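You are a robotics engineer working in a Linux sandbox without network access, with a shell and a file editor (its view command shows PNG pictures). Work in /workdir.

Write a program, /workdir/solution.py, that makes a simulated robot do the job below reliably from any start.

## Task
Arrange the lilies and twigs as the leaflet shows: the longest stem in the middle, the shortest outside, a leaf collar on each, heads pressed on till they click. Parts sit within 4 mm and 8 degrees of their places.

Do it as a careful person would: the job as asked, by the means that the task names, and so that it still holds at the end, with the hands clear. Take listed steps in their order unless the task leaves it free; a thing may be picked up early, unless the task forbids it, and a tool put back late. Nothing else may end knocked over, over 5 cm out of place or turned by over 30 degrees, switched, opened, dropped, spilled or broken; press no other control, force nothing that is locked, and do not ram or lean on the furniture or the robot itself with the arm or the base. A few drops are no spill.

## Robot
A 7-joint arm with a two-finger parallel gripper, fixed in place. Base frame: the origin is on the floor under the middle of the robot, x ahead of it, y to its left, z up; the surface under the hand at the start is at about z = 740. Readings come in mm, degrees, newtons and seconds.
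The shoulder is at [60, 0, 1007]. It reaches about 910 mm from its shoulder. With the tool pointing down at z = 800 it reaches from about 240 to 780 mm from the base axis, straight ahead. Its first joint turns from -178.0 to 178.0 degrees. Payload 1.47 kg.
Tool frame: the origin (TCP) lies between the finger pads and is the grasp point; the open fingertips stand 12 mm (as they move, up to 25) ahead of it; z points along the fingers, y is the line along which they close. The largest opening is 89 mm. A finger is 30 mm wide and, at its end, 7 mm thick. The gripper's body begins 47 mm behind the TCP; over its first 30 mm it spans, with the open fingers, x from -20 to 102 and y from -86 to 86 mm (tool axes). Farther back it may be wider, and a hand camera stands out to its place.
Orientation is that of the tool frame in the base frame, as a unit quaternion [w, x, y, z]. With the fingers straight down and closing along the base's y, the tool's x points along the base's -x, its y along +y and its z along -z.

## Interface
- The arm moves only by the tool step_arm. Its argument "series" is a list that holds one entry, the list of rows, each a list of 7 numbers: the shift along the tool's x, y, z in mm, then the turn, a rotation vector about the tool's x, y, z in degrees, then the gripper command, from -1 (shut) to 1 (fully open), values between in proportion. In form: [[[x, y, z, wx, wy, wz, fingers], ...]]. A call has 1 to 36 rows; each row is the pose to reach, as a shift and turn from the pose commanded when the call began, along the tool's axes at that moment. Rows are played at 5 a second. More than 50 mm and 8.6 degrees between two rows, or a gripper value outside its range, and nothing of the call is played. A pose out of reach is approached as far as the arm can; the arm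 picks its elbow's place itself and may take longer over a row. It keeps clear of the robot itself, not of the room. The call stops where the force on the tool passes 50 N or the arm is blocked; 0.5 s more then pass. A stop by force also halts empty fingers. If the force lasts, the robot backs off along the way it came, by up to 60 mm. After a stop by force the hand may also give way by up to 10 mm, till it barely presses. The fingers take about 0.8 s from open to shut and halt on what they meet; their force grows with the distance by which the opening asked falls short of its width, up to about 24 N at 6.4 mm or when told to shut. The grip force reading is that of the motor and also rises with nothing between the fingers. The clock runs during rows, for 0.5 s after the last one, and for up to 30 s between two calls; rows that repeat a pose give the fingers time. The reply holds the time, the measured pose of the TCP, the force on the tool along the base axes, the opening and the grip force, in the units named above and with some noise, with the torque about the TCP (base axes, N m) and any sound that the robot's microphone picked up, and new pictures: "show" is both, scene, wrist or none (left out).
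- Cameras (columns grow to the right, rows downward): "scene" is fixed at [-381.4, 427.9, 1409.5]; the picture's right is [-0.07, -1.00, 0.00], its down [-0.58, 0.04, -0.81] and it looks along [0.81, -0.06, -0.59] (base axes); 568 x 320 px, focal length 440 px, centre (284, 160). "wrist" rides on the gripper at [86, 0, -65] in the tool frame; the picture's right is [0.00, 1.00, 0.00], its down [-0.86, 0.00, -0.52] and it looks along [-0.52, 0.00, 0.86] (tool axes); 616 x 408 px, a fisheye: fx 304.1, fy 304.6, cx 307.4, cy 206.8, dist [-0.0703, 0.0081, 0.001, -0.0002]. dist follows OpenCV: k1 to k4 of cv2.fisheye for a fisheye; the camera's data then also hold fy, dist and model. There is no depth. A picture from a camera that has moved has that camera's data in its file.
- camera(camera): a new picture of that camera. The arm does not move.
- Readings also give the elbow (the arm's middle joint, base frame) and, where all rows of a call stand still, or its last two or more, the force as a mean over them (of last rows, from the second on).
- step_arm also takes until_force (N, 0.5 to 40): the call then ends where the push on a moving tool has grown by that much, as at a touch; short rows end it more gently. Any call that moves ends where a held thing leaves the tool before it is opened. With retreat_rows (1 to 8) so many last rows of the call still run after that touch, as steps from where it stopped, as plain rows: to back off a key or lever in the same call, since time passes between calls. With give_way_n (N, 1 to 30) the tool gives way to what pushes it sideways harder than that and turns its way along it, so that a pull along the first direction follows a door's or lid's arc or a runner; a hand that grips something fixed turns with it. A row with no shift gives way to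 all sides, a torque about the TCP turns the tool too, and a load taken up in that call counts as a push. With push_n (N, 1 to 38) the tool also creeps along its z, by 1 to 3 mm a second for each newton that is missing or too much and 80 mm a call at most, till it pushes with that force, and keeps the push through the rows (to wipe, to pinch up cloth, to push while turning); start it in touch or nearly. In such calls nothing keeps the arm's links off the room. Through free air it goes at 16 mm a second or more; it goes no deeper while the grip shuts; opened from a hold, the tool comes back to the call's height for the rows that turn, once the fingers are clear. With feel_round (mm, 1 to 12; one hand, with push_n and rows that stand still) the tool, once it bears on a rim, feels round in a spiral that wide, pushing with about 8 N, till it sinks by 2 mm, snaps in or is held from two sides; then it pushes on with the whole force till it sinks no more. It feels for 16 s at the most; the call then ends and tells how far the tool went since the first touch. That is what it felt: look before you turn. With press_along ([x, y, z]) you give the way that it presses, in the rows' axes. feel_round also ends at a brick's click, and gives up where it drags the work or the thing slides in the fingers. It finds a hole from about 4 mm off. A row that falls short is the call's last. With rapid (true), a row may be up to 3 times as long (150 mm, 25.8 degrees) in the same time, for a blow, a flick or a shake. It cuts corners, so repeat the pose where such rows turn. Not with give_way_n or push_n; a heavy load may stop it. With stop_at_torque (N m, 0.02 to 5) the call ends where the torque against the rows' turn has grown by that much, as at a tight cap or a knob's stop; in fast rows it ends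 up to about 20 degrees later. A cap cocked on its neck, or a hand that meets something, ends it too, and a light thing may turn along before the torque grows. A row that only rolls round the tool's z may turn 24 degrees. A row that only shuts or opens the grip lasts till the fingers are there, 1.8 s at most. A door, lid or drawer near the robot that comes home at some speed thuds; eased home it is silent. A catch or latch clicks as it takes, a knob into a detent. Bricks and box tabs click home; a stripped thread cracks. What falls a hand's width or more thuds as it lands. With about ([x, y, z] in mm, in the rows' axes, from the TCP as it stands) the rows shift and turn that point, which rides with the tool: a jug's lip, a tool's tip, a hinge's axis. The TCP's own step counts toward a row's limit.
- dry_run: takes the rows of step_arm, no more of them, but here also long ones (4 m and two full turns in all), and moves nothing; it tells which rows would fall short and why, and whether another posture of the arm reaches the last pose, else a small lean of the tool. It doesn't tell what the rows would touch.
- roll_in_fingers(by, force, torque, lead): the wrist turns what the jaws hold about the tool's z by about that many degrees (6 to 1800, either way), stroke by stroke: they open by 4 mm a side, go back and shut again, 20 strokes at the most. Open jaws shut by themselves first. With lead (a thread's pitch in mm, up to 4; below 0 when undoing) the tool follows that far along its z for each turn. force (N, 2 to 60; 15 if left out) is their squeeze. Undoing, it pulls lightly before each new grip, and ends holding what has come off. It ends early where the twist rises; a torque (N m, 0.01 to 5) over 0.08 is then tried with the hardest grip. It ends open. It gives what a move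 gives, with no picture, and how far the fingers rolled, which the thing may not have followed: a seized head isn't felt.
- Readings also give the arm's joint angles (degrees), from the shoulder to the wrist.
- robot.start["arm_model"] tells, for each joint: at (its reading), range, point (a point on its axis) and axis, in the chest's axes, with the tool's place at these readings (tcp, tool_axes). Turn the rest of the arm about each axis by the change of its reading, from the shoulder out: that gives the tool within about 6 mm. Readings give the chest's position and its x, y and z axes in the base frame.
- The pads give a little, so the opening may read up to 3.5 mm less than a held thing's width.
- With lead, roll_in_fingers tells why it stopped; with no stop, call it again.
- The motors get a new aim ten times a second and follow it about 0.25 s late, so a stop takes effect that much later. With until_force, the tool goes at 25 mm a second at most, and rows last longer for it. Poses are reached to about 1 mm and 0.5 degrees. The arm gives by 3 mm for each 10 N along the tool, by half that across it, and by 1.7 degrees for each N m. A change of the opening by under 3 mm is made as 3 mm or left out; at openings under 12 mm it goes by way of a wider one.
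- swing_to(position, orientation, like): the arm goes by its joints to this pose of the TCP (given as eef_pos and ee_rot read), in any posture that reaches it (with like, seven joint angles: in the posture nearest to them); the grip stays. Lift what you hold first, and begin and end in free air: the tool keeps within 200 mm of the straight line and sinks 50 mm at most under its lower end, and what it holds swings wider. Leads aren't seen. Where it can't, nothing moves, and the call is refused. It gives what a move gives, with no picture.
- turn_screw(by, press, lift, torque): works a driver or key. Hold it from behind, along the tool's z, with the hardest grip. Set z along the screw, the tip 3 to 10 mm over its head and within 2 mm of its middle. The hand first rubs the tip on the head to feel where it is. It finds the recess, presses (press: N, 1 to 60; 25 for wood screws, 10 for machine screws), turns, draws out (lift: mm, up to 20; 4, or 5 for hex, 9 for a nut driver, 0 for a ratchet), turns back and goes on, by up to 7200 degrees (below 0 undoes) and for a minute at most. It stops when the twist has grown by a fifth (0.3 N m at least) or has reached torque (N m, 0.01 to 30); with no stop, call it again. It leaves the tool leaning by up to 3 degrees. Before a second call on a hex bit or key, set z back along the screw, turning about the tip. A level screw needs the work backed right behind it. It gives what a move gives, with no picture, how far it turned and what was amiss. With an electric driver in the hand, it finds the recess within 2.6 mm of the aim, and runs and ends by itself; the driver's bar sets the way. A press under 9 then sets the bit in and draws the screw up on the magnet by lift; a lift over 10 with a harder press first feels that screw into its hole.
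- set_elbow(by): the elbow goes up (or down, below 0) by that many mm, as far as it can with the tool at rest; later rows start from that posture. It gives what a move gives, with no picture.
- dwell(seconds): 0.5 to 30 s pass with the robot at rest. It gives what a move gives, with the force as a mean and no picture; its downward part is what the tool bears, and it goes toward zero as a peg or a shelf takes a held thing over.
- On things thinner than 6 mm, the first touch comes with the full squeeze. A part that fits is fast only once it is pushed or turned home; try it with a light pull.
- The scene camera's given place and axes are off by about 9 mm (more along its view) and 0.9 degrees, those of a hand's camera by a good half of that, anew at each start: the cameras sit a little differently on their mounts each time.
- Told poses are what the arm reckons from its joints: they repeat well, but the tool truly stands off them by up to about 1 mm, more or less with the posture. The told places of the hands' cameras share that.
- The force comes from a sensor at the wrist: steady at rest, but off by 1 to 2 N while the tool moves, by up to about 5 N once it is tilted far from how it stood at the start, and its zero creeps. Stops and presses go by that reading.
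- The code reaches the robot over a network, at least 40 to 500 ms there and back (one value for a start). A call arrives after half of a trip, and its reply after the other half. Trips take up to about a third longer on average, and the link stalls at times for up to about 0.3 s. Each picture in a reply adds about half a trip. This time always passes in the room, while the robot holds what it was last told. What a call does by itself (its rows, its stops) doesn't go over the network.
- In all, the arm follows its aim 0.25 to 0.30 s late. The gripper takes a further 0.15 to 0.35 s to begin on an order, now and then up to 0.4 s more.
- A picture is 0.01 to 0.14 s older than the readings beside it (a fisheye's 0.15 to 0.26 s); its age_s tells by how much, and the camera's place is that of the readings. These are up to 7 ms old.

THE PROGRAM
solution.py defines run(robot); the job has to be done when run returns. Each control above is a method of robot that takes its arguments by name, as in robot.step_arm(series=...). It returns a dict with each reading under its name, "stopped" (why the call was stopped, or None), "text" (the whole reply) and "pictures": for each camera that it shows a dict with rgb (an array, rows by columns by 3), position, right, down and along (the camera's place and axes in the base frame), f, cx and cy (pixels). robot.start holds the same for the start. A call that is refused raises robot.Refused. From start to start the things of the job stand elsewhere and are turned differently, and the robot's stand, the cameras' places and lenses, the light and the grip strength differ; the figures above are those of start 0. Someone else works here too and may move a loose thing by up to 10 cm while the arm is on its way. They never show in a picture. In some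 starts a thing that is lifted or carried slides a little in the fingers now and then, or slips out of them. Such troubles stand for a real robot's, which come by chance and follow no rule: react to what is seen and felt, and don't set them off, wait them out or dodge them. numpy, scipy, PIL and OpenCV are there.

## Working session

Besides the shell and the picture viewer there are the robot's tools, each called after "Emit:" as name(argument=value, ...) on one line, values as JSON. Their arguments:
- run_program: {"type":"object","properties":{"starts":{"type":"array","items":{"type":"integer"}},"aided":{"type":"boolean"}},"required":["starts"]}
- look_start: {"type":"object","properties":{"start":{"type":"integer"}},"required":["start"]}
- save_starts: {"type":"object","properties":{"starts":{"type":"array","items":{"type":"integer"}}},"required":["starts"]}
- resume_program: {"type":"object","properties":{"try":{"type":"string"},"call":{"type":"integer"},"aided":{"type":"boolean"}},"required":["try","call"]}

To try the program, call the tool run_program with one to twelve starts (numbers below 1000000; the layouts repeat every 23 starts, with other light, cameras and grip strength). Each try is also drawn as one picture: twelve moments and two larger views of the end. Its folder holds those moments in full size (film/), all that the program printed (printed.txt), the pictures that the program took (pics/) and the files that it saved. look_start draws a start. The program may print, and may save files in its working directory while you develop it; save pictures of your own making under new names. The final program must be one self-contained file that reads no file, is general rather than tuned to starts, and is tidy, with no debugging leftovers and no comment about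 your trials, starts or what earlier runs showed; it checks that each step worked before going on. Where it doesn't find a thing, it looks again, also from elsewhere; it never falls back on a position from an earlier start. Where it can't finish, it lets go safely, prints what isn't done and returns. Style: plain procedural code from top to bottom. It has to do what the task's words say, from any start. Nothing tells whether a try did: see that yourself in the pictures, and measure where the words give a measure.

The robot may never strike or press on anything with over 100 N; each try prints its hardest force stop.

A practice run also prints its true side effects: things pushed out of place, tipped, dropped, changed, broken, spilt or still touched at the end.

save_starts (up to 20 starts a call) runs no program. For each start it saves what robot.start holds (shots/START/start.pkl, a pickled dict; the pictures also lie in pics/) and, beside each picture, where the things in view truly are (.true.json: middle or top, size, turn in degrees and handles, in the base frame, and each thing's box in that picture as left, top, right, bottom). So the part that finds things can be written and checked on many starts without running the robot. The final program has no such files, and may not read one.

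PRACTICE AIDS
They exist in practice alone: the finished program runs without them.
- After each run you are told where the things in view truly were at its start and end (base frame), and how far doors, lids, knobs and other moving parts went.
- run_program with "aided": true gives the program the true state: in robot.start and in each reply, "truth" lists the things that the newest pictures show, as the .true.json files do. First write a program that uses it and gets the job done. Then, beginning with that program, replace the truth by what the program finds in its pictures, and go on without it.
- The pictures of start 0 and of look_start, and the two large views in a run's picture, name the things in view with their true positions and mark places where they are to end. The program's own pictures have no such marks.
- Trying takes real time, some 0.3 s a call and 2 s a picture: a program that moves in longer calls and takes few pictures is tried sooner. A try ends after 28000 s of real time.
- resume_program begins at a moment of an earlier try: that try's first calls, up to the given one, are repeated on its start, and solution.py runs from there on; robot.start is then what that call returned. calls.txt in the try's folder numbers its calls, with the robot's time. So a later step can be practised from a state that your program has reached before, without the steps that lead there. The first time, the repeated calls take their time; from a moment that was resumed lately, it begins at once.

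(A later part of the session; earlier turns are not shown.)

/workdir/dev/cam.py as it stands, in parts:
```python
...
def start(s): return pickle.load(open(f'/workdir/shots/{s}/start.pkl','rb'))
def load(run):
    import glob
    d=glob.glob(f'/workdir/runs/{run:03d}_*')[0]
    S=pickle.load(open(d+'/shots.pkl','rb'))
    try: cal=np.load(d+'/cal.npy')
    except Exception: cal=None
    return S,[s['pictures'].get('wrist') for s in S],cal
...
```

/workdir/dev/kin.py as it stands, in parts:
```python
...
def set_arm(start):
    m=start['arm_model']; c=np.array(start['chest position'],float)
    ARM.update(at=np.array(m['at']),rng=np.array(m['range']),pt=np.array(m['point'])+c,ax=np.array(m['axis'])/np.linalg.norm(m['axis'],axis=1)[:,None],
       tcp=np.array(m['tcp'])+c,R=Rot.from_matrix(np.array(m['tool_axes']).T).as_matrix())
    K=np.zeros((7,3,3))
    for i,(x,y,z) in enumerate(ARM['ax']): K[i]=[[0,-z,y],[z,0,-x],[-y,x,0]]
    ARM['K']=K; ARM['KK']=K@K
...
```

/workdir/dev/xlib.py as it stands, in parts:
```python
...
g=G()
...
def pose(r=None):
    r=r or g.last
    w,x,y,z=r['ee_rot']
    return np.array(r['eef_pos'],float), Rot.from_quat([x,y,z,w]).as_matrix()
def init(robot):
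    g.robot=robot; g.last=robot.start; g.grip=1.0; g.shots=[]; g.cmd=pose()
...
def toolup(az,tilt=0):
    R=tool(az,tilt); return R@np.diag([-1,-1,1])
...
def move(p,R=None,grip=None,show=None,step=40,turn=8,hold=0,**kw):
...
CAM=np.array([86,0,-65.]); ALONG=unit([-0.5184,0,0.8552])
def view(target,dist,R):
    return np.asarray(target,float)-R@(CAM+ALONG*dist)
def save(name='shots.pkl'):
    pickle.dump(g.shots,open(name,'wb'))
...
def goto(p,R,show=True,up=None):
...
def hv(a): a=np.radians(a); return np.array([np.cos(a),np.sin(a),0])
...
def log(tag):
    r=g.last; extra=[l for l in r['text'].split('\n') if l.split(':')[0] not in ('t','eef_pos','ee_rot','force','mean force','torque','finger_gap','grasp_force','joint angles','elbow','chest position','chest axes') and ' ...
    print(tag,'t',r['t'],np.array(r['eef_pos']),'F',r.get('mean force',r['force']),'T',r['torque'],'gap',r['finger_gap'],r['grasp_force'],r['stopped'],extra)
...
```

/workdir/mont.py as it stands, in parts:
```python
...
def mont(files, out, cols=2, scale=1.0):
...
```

View /workdir/v/a.png

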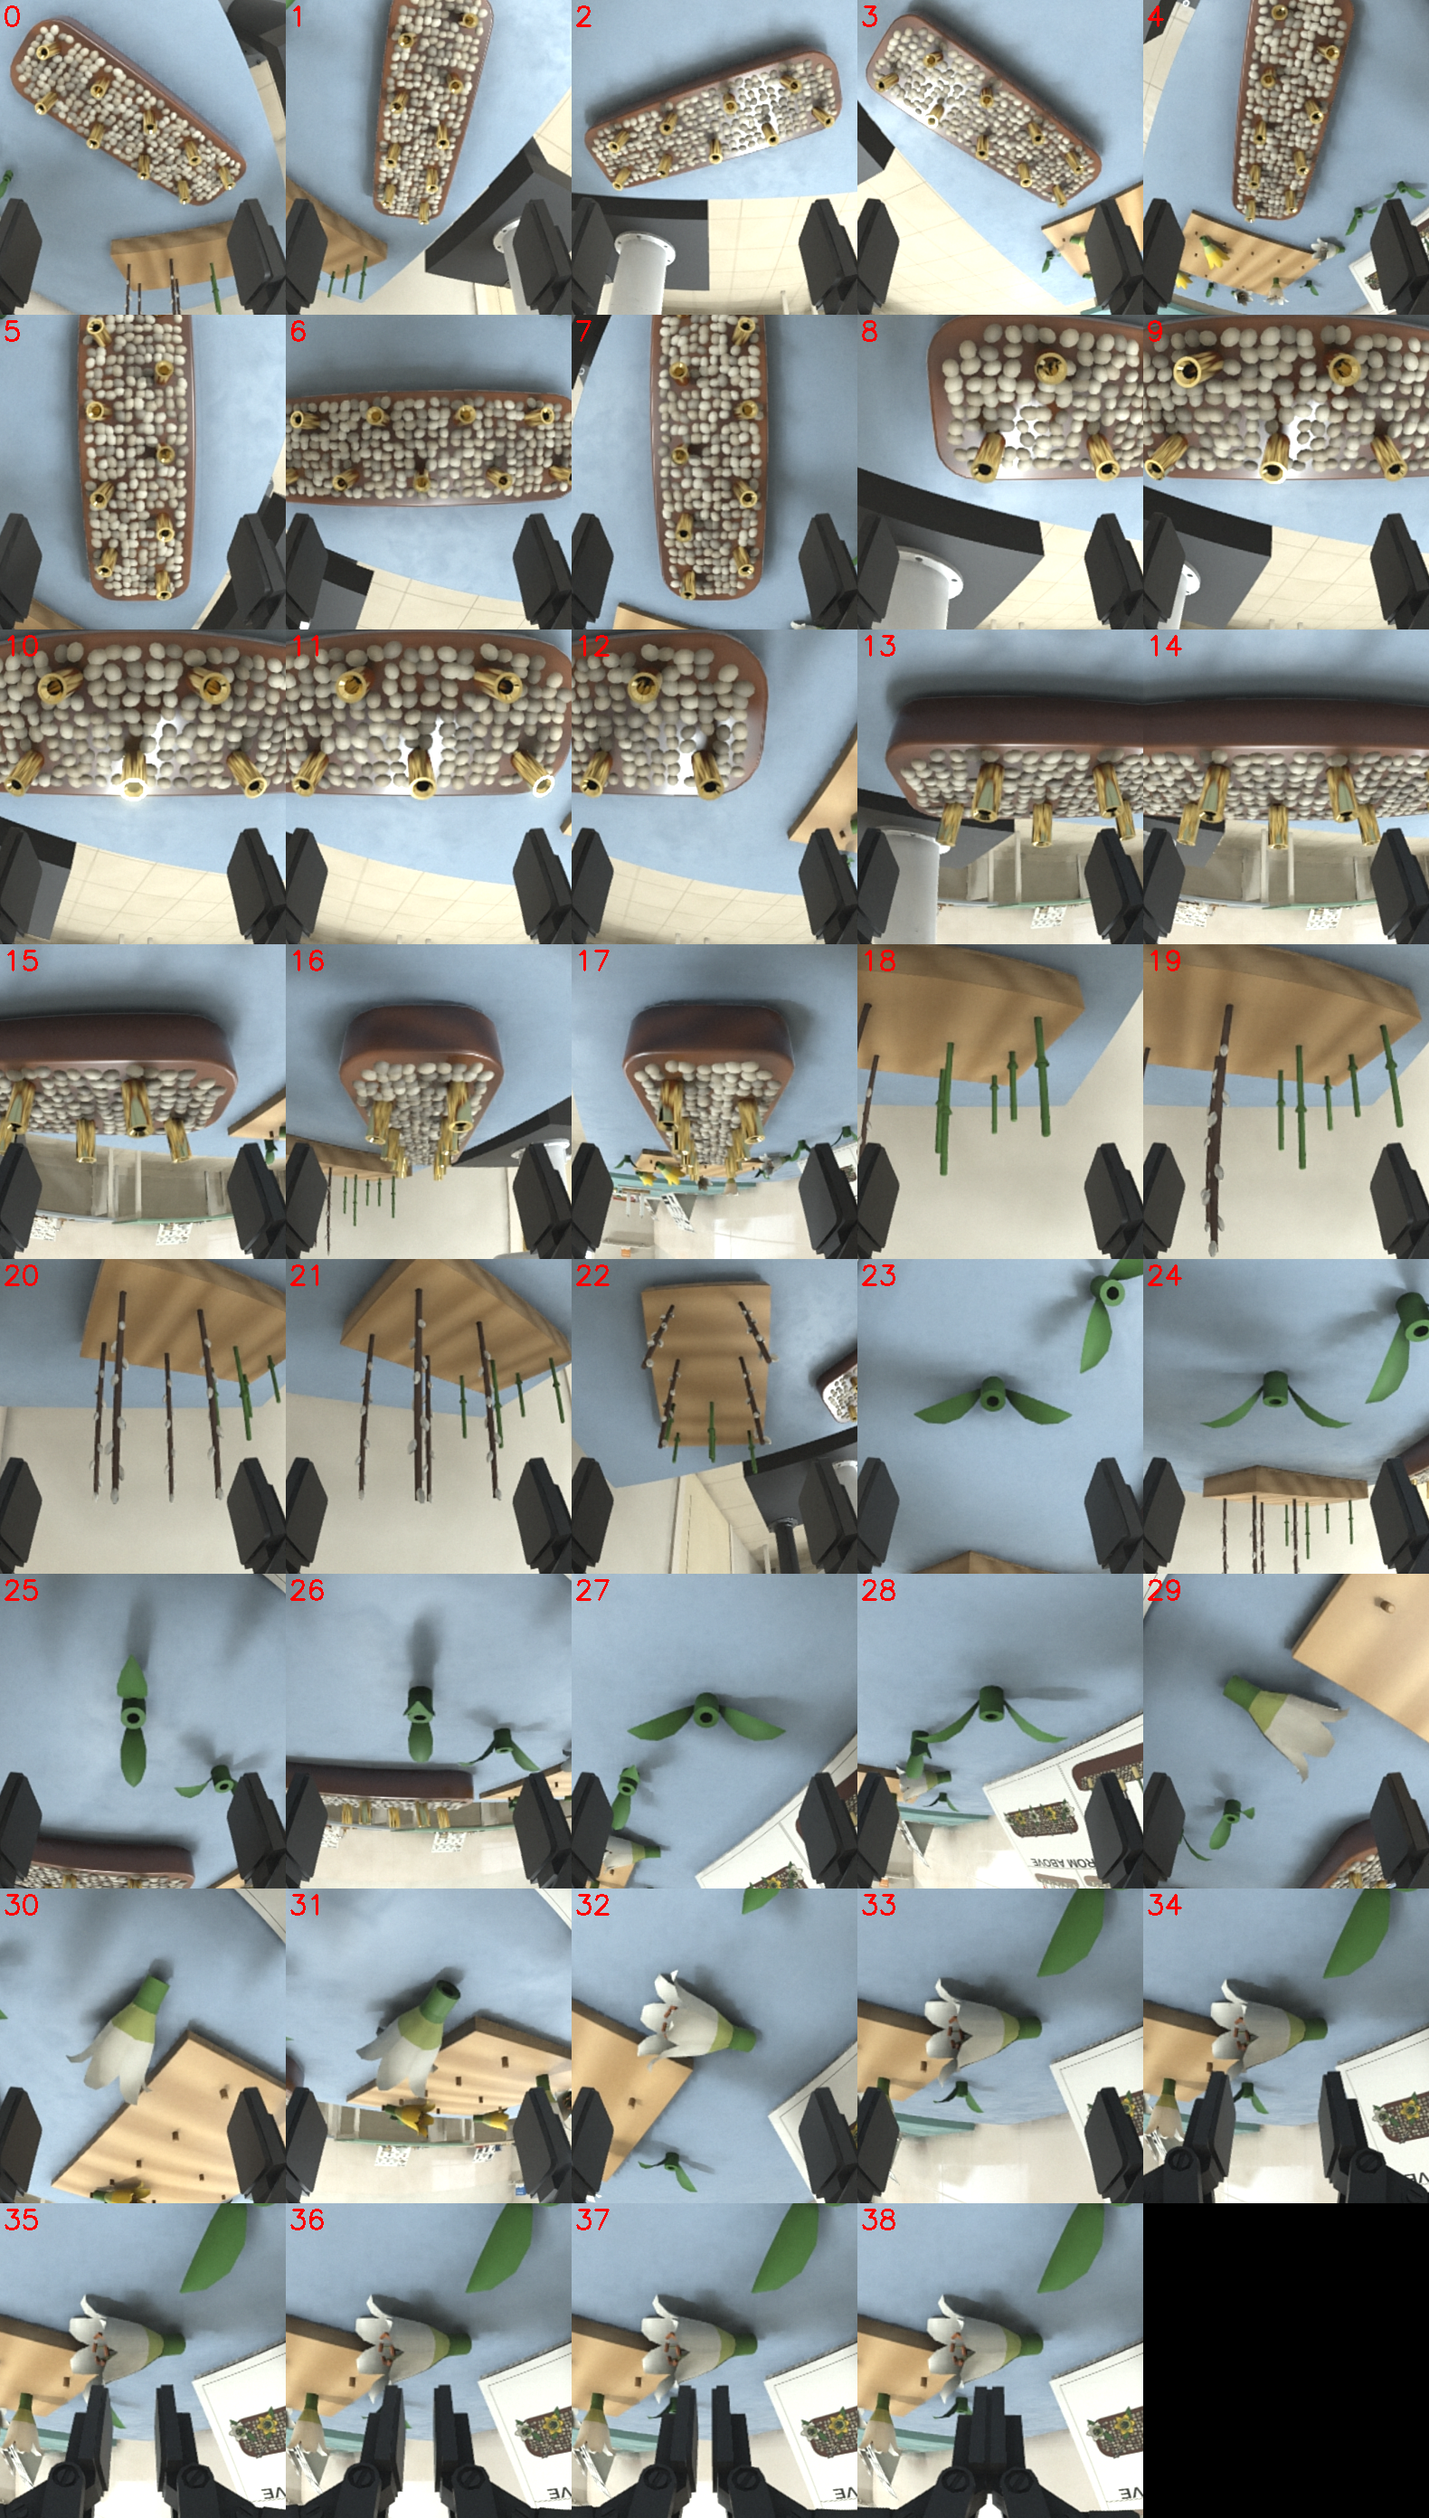

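```bash
cd /workdir; cat runs/005_start5/printed.txt | head -30; cat runs/005_start5/calls.txt | head -20; python - <<'E'
import pickle,numpy as np
s=pickle.load(open('shots/5/start.pkl','rb'))
print(s.keys()); print(s['text'][:3000]); 
for k,v in s['pictures'].items(): print(k,{a:(b if a!='rgb' else b.shape) for a,b in v.items()})
import json
print(json.load(open('shots/5/pics/000_scene.true.json'))['things'][:3])
E
```

```text
goto [ 329.24 -193.2   986.55] want [-30.55 -28.06  -4.38 140.06  -2.22  67.94  86.42] got [-29.5 -28.1  -5.3 140.   -2.7  68.   86.9] t 5.3 None
goto [ 398.76 -193.2   986.55] want [-26.39 -16.    -2.99 130.19  -0.9   65.79  31.1 ] got [-25.3 -16.1  -3.9 130.3  -1.3  65.6  31.3] t 9.2 None
goto [ 433.51 -133.    986.55] want [-17.72 -14.7   -1.7  129.01  -0.47  65.69 -19.18] got [-14.3 -14.5  -4.8 128.8  -1.5  65.9 -18.3] t 12.8 None
goto [398.76 -72.8  986.55] want [-10.54 -24.8   -1.37 137.66  -0.62  67.14 -71.55] got [ -9.2 -24.8  -2.6 137.6  -1.2  67.2 -71.1] t 16.4 None
goto [329.24 -72.8  986.55] want [ -13.4   -39.69   -1.39  147.77   -0.93   71.92 -134.18] got [ -14.1  -39.7   -0.8  147.8   -0.6   71.8 -134.7] t 20.2 None
goto [ 354.89 -107.98  918.45] want [-17.61 -38.46   9.67 163.47 -22.7   44.22  75.6 ] got [-18.6 -38.7  10.5 163.5 -21.5  44.1  74.3] t 26.9 None
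goto [ 338.98 -142.11  918.45] want [-22.73 -40.92 -16.38 164.98  15.18  41.62 -66.8 ] got [-22.8 -41.  -16.3 165.2  15.4  41.4 -67.2] t 32.4 None
goto [ 373.11 -158.02  918.45] want [ -24.66   -3.12  -10.88  127.92   13.68   76.51 -151.14] got [ -23.7   -3.   -11.8  127.8   13.5   76.5 -151.1] t 36.6 None
goto [289.4  -22.39 855.  ] want [ -5.74 -42.67   0.24 171.84   0.21  50.82 -26.7 ] got [ -5.6 -42.7  -0.2 171.8   0.   51.  -26.7] t 41.7 None
goto [312.7  -83.07 855.  ] want [-17.53 -31.97  -0.72 165.86  -0.52  46.11 -38.77] got [-18.  -31.8  -0.3 165.8  -0.2  46.1 -39.1] t 44.6 None
goto [ 335.99 -143.75  855.  ] want [-26.89 -20.82  -0.63 157.84  -0.32  42.97 -48.24] got [-27.3 -20.8  -0.2 157.9  -0.2  42.9 -48.4] t 47.4 None
goto [ 359.29 -204.43  855.  ] want [-33.51 -10.21  -0.82 148.25  -0.21  41.96 -55.15] got [-29.6 -10.1  -4.8 148.   -1.1  42.3 -54.5] t 50.3 None
goto [ 382.58 -265.12  855.  ] want [-35.49  -0.16  -3.91 137.3   -0.01  42.86 -60.39] got [-31.3   0.   -8.1 137.2   0.   43.  -60.5] t 53.1 None
goto [374.84 -21.72 840.  ] want [  1.5    1.     0.02 137.3   -8.89  65.69 -14.09] got [ -9.9   0.9  11.4 137.4  -9.2  65.6 -13.7] t 56.6 None
goto [ 410.68 -115.08  840.  ] want [-11.58   8.22   0.8  128.51 -14.26  65.58 -23.28] got [-15.8   8.1   5.  128.6 -14.8  65.7 -22.7] t 59.6 None
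goto [ 446.52 -208.44  840.  ] want [-20.89  17.97   0.45 115.31 -17.83  67.03 -31.48] got [-20.6  18.1   0.3 115.2 -17.7  67.3 -31.5] t 63.3 None
goto [ 424.92 -291.71  950.  ] want [-45.1   23.07   0.16  89.02  11.76  95.58  22.31] got [-44.4  22.9  -0.8  89.3  12.2  95.4  22. ] t 69.2 None
goto [303.08  25.71 950.  ] want [  6.1  -50.81  23.6  161.79 -12.93  67.34 -84.42] got [  5.2 -51.2  24.3 161.9 -12.2  67.1 -85.2] t 76.0 None
goto [ 355.     98.71 1050.  ] want [  9.11 -36.82 -12.12 141.3   28.56  77.04  82.31] got [  9.5 -36.8 -12.3 141.2  28.2  77.   82.6] t 84.7 None
goto [415.    80.4  914.78] want [  6.48 -14.21 -11.8  144.95  38.26  58.78  61.91] got [  6.5 -14.2 -12.  144.9  38.4  58.9  61.8] t 88.4 None
goto [515.    41.25 958.81] want [  0.03   2.11 -10.62 120.08  37.34  69.84  62.36] got [  4.3   2.2 -15.1 120.   37.5  70.1  62.3] t 91.5 None
goto [550.14  47.45 958.81] want [  4.27  17.09 -14.69  99.89  34.04  84.72  49.78] got [  3.2  17.  -13.4  99.9  33.7  84.6  49.7] t 94.7 None
goto [ 534.93  154.91 1067.2 ] want [16.52  4.04  1.63 95.7  -0.11 80.26 38.16] got [19.5  4.1 -1.5 95.6 -0.2 80.3 38.1] t 99.4 None
goto [ 595.78 -139.41  900.  ] want [-16.17  19.5    1.81 103.04  -0.71  57.47  52.92] got [-15.1  19.8   0.4 102.7  -0.1  57.8  52.2] t 103.0 None
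goto [ 608.57 -169.55  813.92] want [-24.92  48.83  -0.33  70.76  19.84  84.08  35.57] got [-24.7  48.5  -0.6  71.4  20.1  83.5  35.6] t 107.0 None
[{'name': 'wooden flower stand', 'centre': [364.0, -133.0, 773.0], 'size': [330.0, 105.0, 67.0], 'yaw': -69.0, 'tilt': 0, 'foot_top_z': [740.0, 807.0]}, {'name': 'green leaf collar', 'centre': [445.0, -648.0, 755.0], 'size': [84.0, 15.0, 31.0], 'yaw': -84.0, 'tilt': 0, 'foot_top_z': [740.0, 771.0]}, {'name': 'medium green stem', 'centre': [413.0, 262.0, 808.0], 'size': [11.0, 11.0, 125.0], 'yaw': -108.0, 'tilt': 0, 'foot_top_z': [746.0, 871.0]}, {'name': 'green leaf collar', 'centre': [569.0, -228.0, 755.0], 'size': [84.0, 15.0, 31.0], 'yaw': 89.0, 'tilt': 0, 'foot_top_z': [740.0, 771.0]}, {'name': 'long green stem', 'centre': [395.0, 204.0, 821.0], 'size': [11.0, 11.0, 150.0], 'yaw': -108.0, 'tilt': 0, 'foot_top_z': [746.0, 896.0]}, {'name': 'medium green stem', 'centre': [319.0, 165.0, 808.0], 'size': [11.0, 11.0, 125.0], 'yaw': -108.0, 'tilt': 0, 'foot_top_z': [746.0, 871.0]}, {'name': 'green leaf collar', 'centre': [644.0, -493.0, 755.0], 'size': [84.0, 15.0, 31.0], 'yaw': -22.0, 'tilt': 0, 'foot_top_z': [740.0, 771.0]}, {'name': 'short green stem', 'centre': [337.0, 223.0, 796.0], 'size': [11.0, 11.0, 100.0], 'yaw': -108.0, 'tilt': 0, 'foot_top_z': [746.0, 846.0]}, {'name': 'green leaf collar', 'centre': [599.0, -147.0, 755.0], 'size': [84.0, 15.0, 31.0], 'yaw': 23.0, 'tilt': 0, 'foot_top_z': [740.0, 771.0]}, {'name': 'brown willow twig', 'centre': [480.0, 223.0, 852.0], 'size': [18.0, 18.0, 213.0], 'yaw': -108.0, 'tilt': 1, 'foot_top_z': [746.0, 959.0]}, {'name': 'brown willow twig', 'centre': [453.0, 137.0, 852.0], 'size': [18.0, 18.0, 213.0], 'yaw': -108.0, 'tilt': 1, 'foot_top_z': [746.0, 959.0]}, {'name': 'brown willow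 twig', 'centre': [556.0, 199.0, 852.0], 'size': [18.0, 18.0, 213.0], 'yaw': -108.0, 'tilt': 1, 'foot_top_z': [746.0, 959.0]}, {'name': 'brown willow twig', 'centre': [529.0, 113.0, 852.0], 'size': [18.0, 18.0, 213.0], 'yaw': -108.0, 'tilt': 1, 'foot_top_z': [746.0, 959.0]}, {'name': 'white lily head', 'centre': [590.0, -335.0, 756.0], 'size': [56.0, 50.0, 63.0], 'yaw': -58.0, 'tilt': 73, 'foot_top_z': [712.0, 800.0]}, {'name': 'yellow lily head', 'centre': [382.0, -436.0, 767.0], 'size': [56.0, 50.0, 63.0], 'yaw': 53.0, 'tilt': 74, 'foot_top_z': [734.0, 801.0]}, {'name': 'white lily head', 'centre': [517.0, -629.0, 760.0], 'size': [56.0, 50.0, 63.0], 'yaw': 165.0, 'tilt': 63, 'foot_top_z': [723.0, 798.0]}]
goto [ 591.41 -150.22  900.  ] want [-15.07  19.23  -0.78 103.43   0.31  57.35 -38.98] got [-15.8  19.3   0.2 103.3  -0.3  57.5 -38.6] t 112.7 None
goto [ 621.55 -137.43  813.92] want [ -7.75  54.63   0.51  59.99 -15.06  91.82 -27.28] got [ -7.3  54.5  -0.2  60.2 -14.6  91.6 -27.3] t 116.9 None
[{'name': 'wooden flower stand', 'centre': [364.0, -133.0, 773.0], 'size': [330.0, 105.0, 67.0], 'yaw': -69.0, 'tilt': 0, 'foot_top_z': [740.0, 807.0]}, {'name': 'green leaf collar', 'centre': [445.0, -648.0, 755.0], 'size': [84.0, 15.0, 31.0], 'yaw': -84.0, 'tilt': 0, 'foot_top_z': [740.0, 771.0]}, {'name': 'green leaf collar', 'centre': [569.0, -228.0, 755.0], 'size': [84.0, 15.0, 31.0], 'yaw': 89.0, 'tilt': 0, 'foot_top_z': [740.0, 771.0]}, {'name': 'long green stem', 'centre': [395.0, 204.0, 821.0], 'size': [11.0, 11.0, 150.0], 'yaw': -108.0, 'tilt': 0, 'foot_top_z': [746.0, 896.0]}, {'name': 'green leaf collar', 'centre': [298.0, -465.0, 755.0], 'size': [84.0, 15.0, 31.0], 'yaw': 41.0, 'tilt': 0, 'foot_top_z': [740.0, 771.0]}, {'name': 'medium green stem', 'centre': [319.0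, 165.0, 808.0], 'size': [11.0, 11.0, 125.0], 'yaw': -108.0, 'tilt': 0, 'foot_top_z': [746.0, 871.0]}, {'name': 'green leaf collar', 'centre': [644.0, -493.0, 755.0], 'size': [84.0, 15.0, 31.0], 'yaw': -22.0, 'tilt': 0, 'foot_top_z': [740.0, 771.0]}, {'name': 'short green stem', 'centre': [337.0, 223.0, 796.0], 'size': [11.0, 11.0, 100.0], 'yaw': -108.0, 'tilt': 0, 'foot_top_z': [746.0, 846.0]}, {'name': 'green leaf collar', 'centre': [599.0, -147.0, 755.0], 'size': [84.0, 15.0, 31.0], 'yaw': 23.0, 'tilt': 0, 'foot_top_z': [740.0, 771.0]}, {'name': 'brown willow twig', 'centre': [480.0, 223.0, 852.0], 'size': [18.0, 18.0, 213.0], 'yaw': -108.0, 'tilt': 1, 'foot_top_z': [746.0, 959.0]}, {'name': 'brown willow twig', 'centre': [453.0, 137.0, 852.0], 'size': [18.0, 18.0, 213.0], 'yaw': -108.0, 'tilt': 1, 'foot_top_z': [746.0, 959.0]}, {'name': 'brown willow twig', 'centre': [556.0, 199.0, 852.0], 'size': [18.0, 18.0, 213.0], 'yaw': -108.0, 'tilt': 1, 'foot_top_z': [746.0, 959.0]}, {'name': 'white lily head', 'centre': [590.0, -335.0, 756.0], 'size': [56.0, 50.0, 63.0], 'yaw': -58.0, 'tilt': 73, 'foot_top_z': [712.0, 800.0]}, {'name': 'yellow lily head', 'centre': [382.0, -436.0, 767.0], 'size': [56.0, 50.0, 63.0], 'yaw': 53.0, 'tilt': 74, 'foot_top_z': [734.0, 801.0]}, {'name': 'white lily head', 'centre': [517.0, -629.0, 760.0], 'size': [56.0, 50.0, 63.0], 'yaw': 165.0, 'tilt': 63, 'foot_top_z': [723.0, 798.0]}, {'name': 'yellow lily head', 'centre': [354.0, -620.0, 761.0], 'size': [56.0, 50.0, 63.0], 'yaw': 30.0, 'tilt': 84, 'foot_top_z': [721.0, 801.0]}]
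goto [ 602.22 -154.59  900.  ] want [ -15.75   21.38   -0.18  100.3     0.08   58.33 -128.96] got [ -17.    21.4    1.2  100.4   -0.4   58.1 -128.7] t 122.8 None
1 5.3 s swing_to
2 6.8 s step_arm
3 9.2 s swing_to
4 10.6 s step_arm
5 12.8 s swing_to
6 14.2 s step_arm
7 16.4 s swing_to
8 17.8 s step_arm
9 20.2 s swing_to
10 21.7 s step_arm
11 26.9 s swing_to
12 28.4 s step_arm
13 32.4 s swing_to
14 33.8 s step_arm
15 36.6 s swing_to
16 38.0 s step_arm
17 41.7 s swing_to
18 43.1 s step_arm
19 44.6 s swing_to
20 46.0 s step_arm
dict_keys(['stopped', 'text', 't', 'eef_pos', 'ee_rot', 'force', 'torque', 'finger_gap', 'grasp_force', 'joint angles', 'elbow', 'chest position', 'chest axes', 'pictures', 'arm_model'])
t: 0.0
eef_pos: [411.0, 50.0, 1123.6]
ee_rot: [0.0, 0.001, 1.0, 0.0]
force: [0.0, 0.0, 0.0]
torque: [0.0, 0.0, 0.0]
finger_gap: 88.8
grasp_force: 0.1
joint angles: [81.9, -42.3, -46.2, 111.5, -29.5, 99.3, -140.9]
elbow: [73.9, -174.0, 1248.0]
chest position: [-0.1, -0.1, 1006.9]
chest axes: [[1.0, 0.0, 0.0], [0.0, 1.0, 0.0], [0.0, 0.0, 1.0]]
scene {'position': array([  11.7,  125. , 2144.5]), 'right': array([-0.5798, -0.8148,  0.    ]), 'down': array([-0.7502,  0.5338, -0.3902]), 'along': array([ 0.3179, -0.2262, -0.9207]), 'f': 439.6, 'cx': 284.0, 'cy': 160.0, 'age_s': 0.103, 'rgb': (320, 568, 3)}
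wrist {'position': array([ 324.2,   49.9, 1187.4]), 'right': array([ 0.0013,  1.    , -0.    ]), 'down': array([ 0.8559, -0.0012,  0.5172]), 'along': array([ 5.172e-01, -7.000e-04, -8.559e-01]), 'f': 304.1, 'cx': 307.4, 'cy': 206.8, 'fy': 304.6, 'dist': array([-0.0703,  0.0081,  0.001 , -0.0002]), 'model': 'fisheye', 'age_s': 0.201, 'rgb': (408, 616, 3)}
[{'name': 'wooden flower stand', 'centre': [364.0, -133.0, 773.0], 'size': [330.0, 105.0, 67.0], 'yaw': -69.0, 'tilt': 0, 'foot_top_z': [740.0, 807.0], 'box': [249, 170, 311, 254]}, {'name': 'short green stem', 'centre': [356.0, 280.0, 796.0], 'size': [11.0, 11.0, 100.0], 'yaw': -108.0, 'tilt': 0, 'foot_top_z': [746.0, 846.0]}, {'name': 'green leaf collar', 'centre': [445.0, -648.0, 755.0], 'size': [84.0, 15.0, 31.0], 'yaw': -84.0, 'tilt': 0, 'foot_top_z': [740.0, 771.0], 'box': [382, 100, 398, 114]}]
```

```bash
cd /workdir; cat > dev/e6.py <<'E'
import cv2
def table_points(pic, z=740):
    rgb=cv2.GaussianBlur(pic['rgb'].astype(np.float32),(0,0),1.5)+4
    x,y=np.meshgrid(np.arange(-400,1200,10.),np.arange(-1100,1100,10.))
    X=np.stack([x,y,np.full_like(x,z)],-1)-pic['position']
    d=X@pic['along']; u=(pic['f']*(X@pic['right'])/d+pic['cx']).astype(np.float32); v=(pic['f']*(X@pic['down'])/d+pic['cy']).astype(np.float32)
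    im=cv2.remap(rgb,u,v,cv2.INTER_LINEAR,borderValue=(1,1,1)); ok=(d>0)&(im.sum(-1)>90)
    uv=np.log(im[...,[0,2]]/im[...,1:2])
    p=g.last['eef_pos']; near=ok&(np.hypot(x-p[0],y-p[1])<400)&(x>200)
    b=uv[...,1]-uv[...,0]; ref=np.median(uv[near&(b>np.percentile(b[near],75))],axis=0)
    m=(ok&(np.linalg.norm(uv-ref,axis=-1)<.07)&(np.hypot(x,y)>200)).astype(np.uint8)
    m=cv2.morphologyEx(m,cv2.MORPH_OPEN,np.ones((3,3)))
    n,lab,st,_=cv2.connectedComponentsWithStats(cv2.dilate(m,np.ones((9,9))))
    k=1+st[1:,4].argmax(); m=(lab==k)&(m>0)
    return cv2.convexHull(np.stack([x[m],y[m]],1).astype(np.float32))
def down_view(c,az,lean=0):
    R=toolup(az,31.2-lean); return np.asarray(c,float)-R@CAM,R
def run(robot):
    init(robot); set_arm(robot.start); g.shots.append(dict(robot.start)); t0=time.time()
    hull=table_points(robot.start['pictures']['scene'])
    p,R=pose()
    if p[2]<1120: move([p[0],p[1],1120],R)
    az0=np.arange(-120,121,5.)
    ring=lambda r:[a for a in az0 if cv2.pointPolygonTest(hull,tuple(map(float,r*hv(a)[:2])),True)>60]
    V=[]
    for r,s in ((400,1),(640,-1)):
        A=ring(r); n=int(np.ceil((A[-1]-A[0])/(34 if r<500 else 24)))+1
        V+=[(r,a) for a in np.linspace(A[0],A[-1],n)[::s]]
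    print(V)
    for r,a in V:
        goto(*down_view(r*hv(a)+Z*1190,a))
    st=[t for s in g.shots for t in s['truth'] if 'stand' in t['name']][-1]; c=np.array(st['centre']); a=np.degrees(np.arctan2(c[1],c[0]))
    for da,tl in ((-70,10),(0,0),(70,10)):
        R=toolup(a+da,tl); goto(view(c,400,R),R)
    save(); print('real',time.time()-t0)
E
cat dev/kin.py dev/xlib.py dev/e6.py > solution.py
```

```text
(no output)
```

Emit:
run_program(starts=[0,2], aided=true)

```text
start 0: the program ran to its end; ended at 47 s after 23 calls; force stops 0; side effects: none; picture: runs/009_start0/film.png
truly, at the start (base frame, mm): wooden flower stand middle [419.0, 328.0, 773.0], turned -60.0 degrees; short green stem middle [129.0, 522.0, 796.0], turned -39.0 degrees; green leaf collar middle [335.0, 141.0, 755.0], turned -64.0 degrees; medium green stem middle [167.0, 569.0, 808.0], turned -39.0 degrees; green leaf collar middle [280.0, 215.0, 755.0], turned -155.0 degrees; long green stem middle [213.0, 531.0, 821.0], turned -39.0 degrees; green leaf collar middle [739.0, 92.0, 767.0], turned -59.0 degrees; medium green stem middle [222.0, 446.0, 808.0], turned -39.0 degrees; green leaf collar middle [546.0, 417.0, 755.0], turned 83.0 degrees; short green stem middle [175.0, 484.0, 796.0], turned -39.0 degrees; green leaf collar middle [654.0, 221.0, 767.0], turned 67.0 degrees; brown willow twig middle [228.0, 617.0, 852.0], turned -39.0 degrees; brown willow twig middle [298.0, 560.0, 852.0], turned -39.0 degrees; brown willow twig middle [279.0, 678.0, 852.0], turned -39.0 degrees; brown willow twig middle [348.0, 621.0, 852.0], turned -39.0 degrees; white lily head middle [402.0, 131.0, 755.0], turned -73.0 degrees
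truly, at the end (base frame, mm): wooden flower stand middle [419.0, 328.0, 773.0], turned -60.0 degrees; short green stem middle [129.0, 522.0, 796.0], turned -39.0 degrees; green leaf collar middle [335.0, 141.0, 755.0], turned -64.0 degrees; medium green stem middle [167.0, 569.0, 808.0], turned -39.0 degrees; green leaf collar middle [280.0, 215.0, 755.0], turned -155.0 degrees; long green stem middle [213.0, 531.0, 821.0], turned -39.0 degrees; green leaf collar middle [739.0, 92.0, 767.0], turned -59.0 degrees; medium green stem middle [222.0, 446.0, 808.0], turned -39.0 degrees; green leaf collar middle [546.0, 417.0, 755.0], turned 83.0 degrees; short green stem middle [175.0, 484.0, 796.0], turned -39.0 degrees; green leaf collar middle [654.0, 221.0, 767.0], turned 67.0 degrees; brown willow twig middle [228.0, 617.0, 852.0], turned -39.0 degrees; brown willow twig middle [298.0, 560.0, 852.0], turned -39.0 degrees; brown willow twig middle [279.0, 678.0, 852.0], turned -39.0 degrees; brown willow twig middle [348.0, 621.0, 852.0], turned -39.0 degrees; white lily head middle [402.0, 131.0, 755.0], turned -73.0 degrees
[(400, np.float64(20.0)), (400, np.float64(45.0)), (400, np.float64(70.0)), (640, np.float64(75.0)), (640, np.float64(53.75)), (640, np.float64(32.5)), (640, np.float64(11.25)), (640, np.float64(-10.0))]
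goto [ 338.39  123.17 1089.85] want [ 21.93 -61.51   2.48 152.96   0.29  57.38   3.62] got [ 21.6 -61.4   2.7 152.8   0.7  57.6   3.4] t 5.2 None
goto [ 254.64  254.64 1089.85] want [ 48.7  -57.52   4.93 151.42   0.32  55.01   7.39] got [ 47.8 -57.7   5.6 151.4   1.3  55.1   6.6] t 8.3 None
goto [ 123.17  338.39 1089.85] want [ 71.17 -52.1    8.54 148.98   3.09  51.84   7.06] got [ 70.2 -52.4   9.4 149.1   4.1  51.8   6.6] t 11.5 None
goto [ 155.32  579.66 1089.85] want [ 75.88  -1.2    5.61 110.33  -5.08  39.94   9.51] got [ 73.3  -1.3   8.2 110.6  -5.4  39.7   9.8] t 15.2 None
goto [ 354.85  483.96 1089.85] want [ 54.15  -5.2    5.11 114.76  -3.85  39.41   7.9 ] got [ 60.5  -5.1  -0.8 114.7  -4.7  39.5   8.7] t 18.9 None
goto [ 506.13  322.44 1089.85] want [ 35.92  -8.33   0.47 118.09  -3.11  39.13   5.76] got [ 37.5  -8.3  -0.9 118.1  -3.5  39.2   6.2] t 23.4 None
goto [ 588.58  117.08 1089.85] want [ 12.36 -10.1    0.32 119.92  -1.11  38.99   2.11] got [ 12.1 -10.    0.8 119.7  -1.2  39.1   2.6] t 27.9 None
goto [ 590.99 -104.21 1089.85] want [ -9.95 -10.17  -1.24 119.98   0.66  38.99  -1.64] got [ -7.1 -10.2  -3.9 119.9   0.2  39.2  -1.3] t 32.5 None
goto [ 479.58  290.22 1066.92] want [37.04  3.06  1.88 98.19 -9.86 75.64 73.04] got [ 37.4   2.9   1.5  98.4 -10.   75.4  73. ] t 37.3 None
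goto [ 514.55  402.8  1050.06] want [40.48 28.26  1.61 65.24 -0.77 86.51  3.88] got [40.1 28.3  2.2 65.1 -1.1 86.6  4.1] t 41.2 None
goto [ 396.87  395.88 1066.92] want [ 46.5    3.87  -0.75  97.52   9.24  74.12 -64.49] got [ 42.5   3.6   3.4  97.9   9.   73.8 -64.6] t 45.1 None
real 17.74548053741455

start 2: the program ran to its end; ended at 44 s after 23 calls; force stops 0; side effects: none; picture: runs/009_start2/film.png
truly, at the start (base frame, mm): wooden flower stand middle [527.0, 343.0, 773.0], turned 164.0 degrees; green leaf collar middle [444.0, 187.0, 755.0], turned 164.0 degrees; green leaf collar middle [614.0, -114.0, 749.0], turned 67.0 degrees; green leaf collar middle [608.0, -71.0, 767.0], turned 19.0 degrees; green leaf collar middle [435.0, 66.0, 755.0], turned -38.0 degrees; green leaf collar middle [858.0, 152.0, 755.0], turned -78.0 degrees; brown willow twig middle [231.0, 534.0, 852.0], turned -69.0 degrees; brown willow twig middle [264.0, 450.0, 852.0], turned -69.0 degrees; brown willow twig middle [304.0, 563.0, 852.0], turned -69.0 degrees; brown willow twig middle [338.0, 480.0, 852.0], turned -69.0 degrees; white lily head middle [887.0, -19.0, 755.0], turned -119.0 degrees; yellow lily head middle [743.0, 265.0, 755.0], turned -66.0 degrees; white lily head middle [534.0, 63.0, 765.0], turned 66.0 degrees; yellow lily head middle [751.0, -160.0, 755.0], turned 64.0 degrees; white lily head middle [654.0, 111.0, 767.0], turned 15.0 degrees; flower peg board middle [686.0, 50.0, 750.0], turned -47.0 degrees
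truly, at the end (base frame, mm): wooden flower stand middle [527.0, 343.0, 773.0], turned 164.0 degrees; short green stem middle [98.0, 500.0, 796.0], turned -68.0 degrees; green leaf collar middle [444.0, 187.0, 755.0], turned 164.0 degrees; medium green stem middle [154.0, 522.0, 808.0], turned -68.0 degrees; green leaf collar middle [614.0, -114.0, 749.0], turned 67.0 degrees; long green stem middle [176.0, 466.0, 821.0], turned -68.0 degrees; green leaf collar middle [608.0, -71.0, 767.0], turned 19.0 degrees; medium green stem middle [142.0, 388.0, 808.0], turned -68.0 degrees; green leaf collar middle [435.0, 66.0, 755.0], turned -38.0 degrees; short green stem middle [120.0, 444.0, 796.0], turned -68.0 degrees; green leaf collar middle [858.0, 152.0, 755.0], turned -78.0 degrees; brown willow twig middle [231.0, 534.0, 852.0], turned -69.0 degrees; brown willow twig middle [264.0, 450.0, 852.0], turned -69.0 degrees; brown willow twig middle [304.0, 563.0, 852.0], turned -69.0 degrees; brown willow twig middle [338.0, 480.0, 852.0], turned -69.0 degrees; white lily head middle [887.0, -19.0, 755.0], turned -119.0 degrees
[(400, np.float64(25.0)), (400, np.float64(45.0)), (400, np.float64(65.0)), (640, np.float64(90.0)), (640, np.float64(70.0)), (640, np.float64(50.0)), (640, np.float64(30.0)), (640, np.float64(10.0)), (640, np.float64(-10.0))]
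goto [ 326.37  152.19 1089.85] want [ 24.72 -61.12   4.72 152.74   2.98  57.12   2.25] got [ 24.9 -61.2   4.5 152.8   3.   57.1   2.2] t 5.0 None
goto [ 254.64  254.64 1089.85] want [ 45.85 -57.8    6.84 151.42   3.2   55.11   5.03] got [ 45.3 -58.    7.4 151.5   3.7  55.1   4.5] t 7.6 None
goto [ 152.19  326.37 1089.85] want [ 66.21 -53.33   8.3  149.53   3.15  52.52   6.82] got [ 65.2 -53.5   9.2 149.5   3.9  52.6   6.1] t 10.3 None
goto [   0.    600.11 1089.85] want [ 89.47   1.82   7.22 106.87  -5.65  40.43   9.93] got [ 83.9   1.9  12.7 106.8  -5.9  40.7  10.2] t 14.3 None
goto [ 205.25  563.92 1089.85] want [ 71.33  -2.2    5.04 111.46  -4.89  39.79   9.31] got [ 71.5  -2.3   4.7 111.5  -4.4  39.8   8.9] t 17.5 None
goto [ 385.74  459.71 1089.85] want [ 50.81  -5.85   4.46 115.47  -3.67  39.34   7.57] got [ 50.1  -5.7   5.3 115.3  -3.4  39.4   7.4] t 20.8 None
goto [ 519.71  300.06 1089.85] want [ 30.1   -8.66   3.37 118.43  -2.13  39.08   4.86] got [ 29.2  -8.6   4.4 118.2  -1.9  39.2   4.7] t 24.9 None
goto [ 590.99  104.21 1089.85] want [  9.98 -10.18   1.23 120.01  -0.68  38.98   1.67] got [ 10.4 -10.1   1.  120.1  -0.9  38.8   1.9] t 29.0 None
goto [ 590.99 -104.21 1089.85] want [ -9.98 -10.18  -1.24 120.01   0.68  38.98  -1.66] got [-10.3 -10.1  -0.8 120.    0.8  39.1  -1.4] t 33.1 None
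goto [ 584.06  300.09 1066.92] want [32.83 23.51  0.87 70.92 -9.86 82.33 71.62] got [ 32.6  23.4   1.4  71.1 -10.3  82.1  72. ] t 37.6 None
no ik [ 628.7   409.19 1050.06]
goto [ 510.87  412.55 1066.92] want [ 36.43  24.26   3.64  70.12   7.53  81.23 -64.22] got [ 34.4  24.2   6.5  70.3   6.2  81.1 -63.6] t 42.6 None
real 17.090373039245605
```

```bash
cd /workdir; python - <<'E'
import sys; sys.path[:0]=['dev','.']
from cam import *; from mont import mont
S=pickle.load(open('runs/009_start2/shots.pkl','rb'))
mont([np.ascontiguousarray(s['pictures']['wrist']['rgb'][...,::-1]) for s in S],'v/a.png',3,1)
E
sed -i 's/^    print(V)$//; s/; print(.real.,time.time()-t0)//' dev/e6.py; sed -i "s/^    print('goto',p,'want'.*$//" dev/xlib.py; cat dev/kin.py dev/xlib.py dev/e6.py > solution.py
```

```text
(no output)
```

View /workdir/v/a.png

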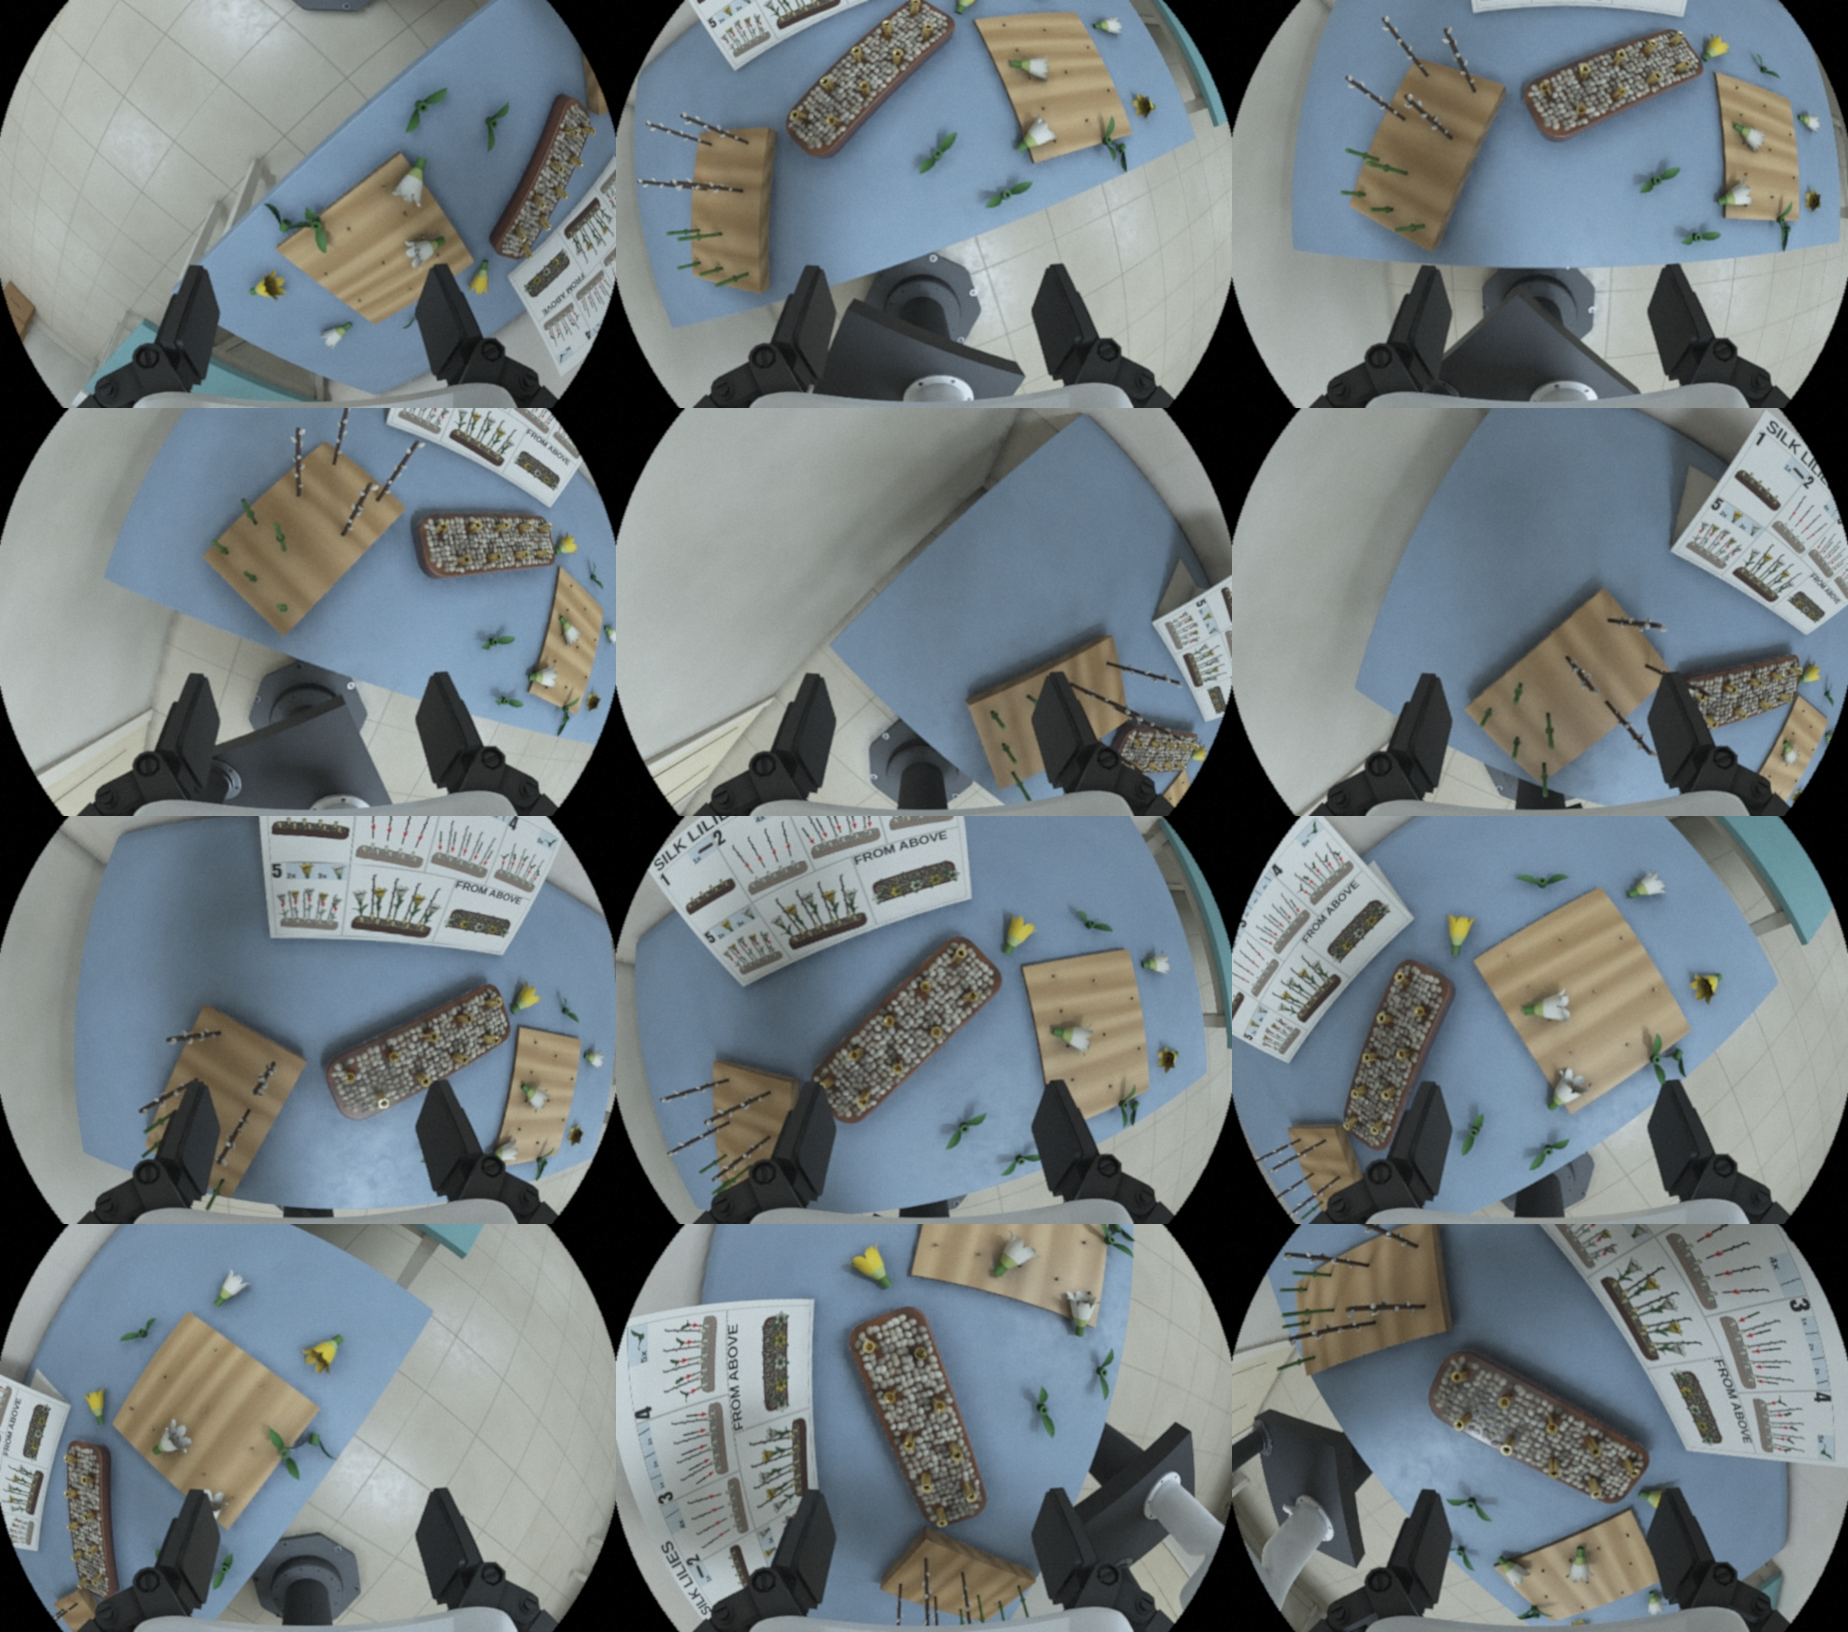

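```bash
cd /workdir; python - <<'E'
s=open('dev/e6.py').read()
s=s.replace("True)>60]","True)>(130 if r>500 else 20)]").replace("R=toolup(a+da,tl); goto(view(c,400,R),R)","R=toolup(a+da,tl+(12 if da==0 else 0)); goto(view(c,390,R),R)")
open('dev/e6.py','w').write(s)
E
cat dev/kin.py dev/xlib.py dev/e6.py > solution.py
```

```text
(no output)
```

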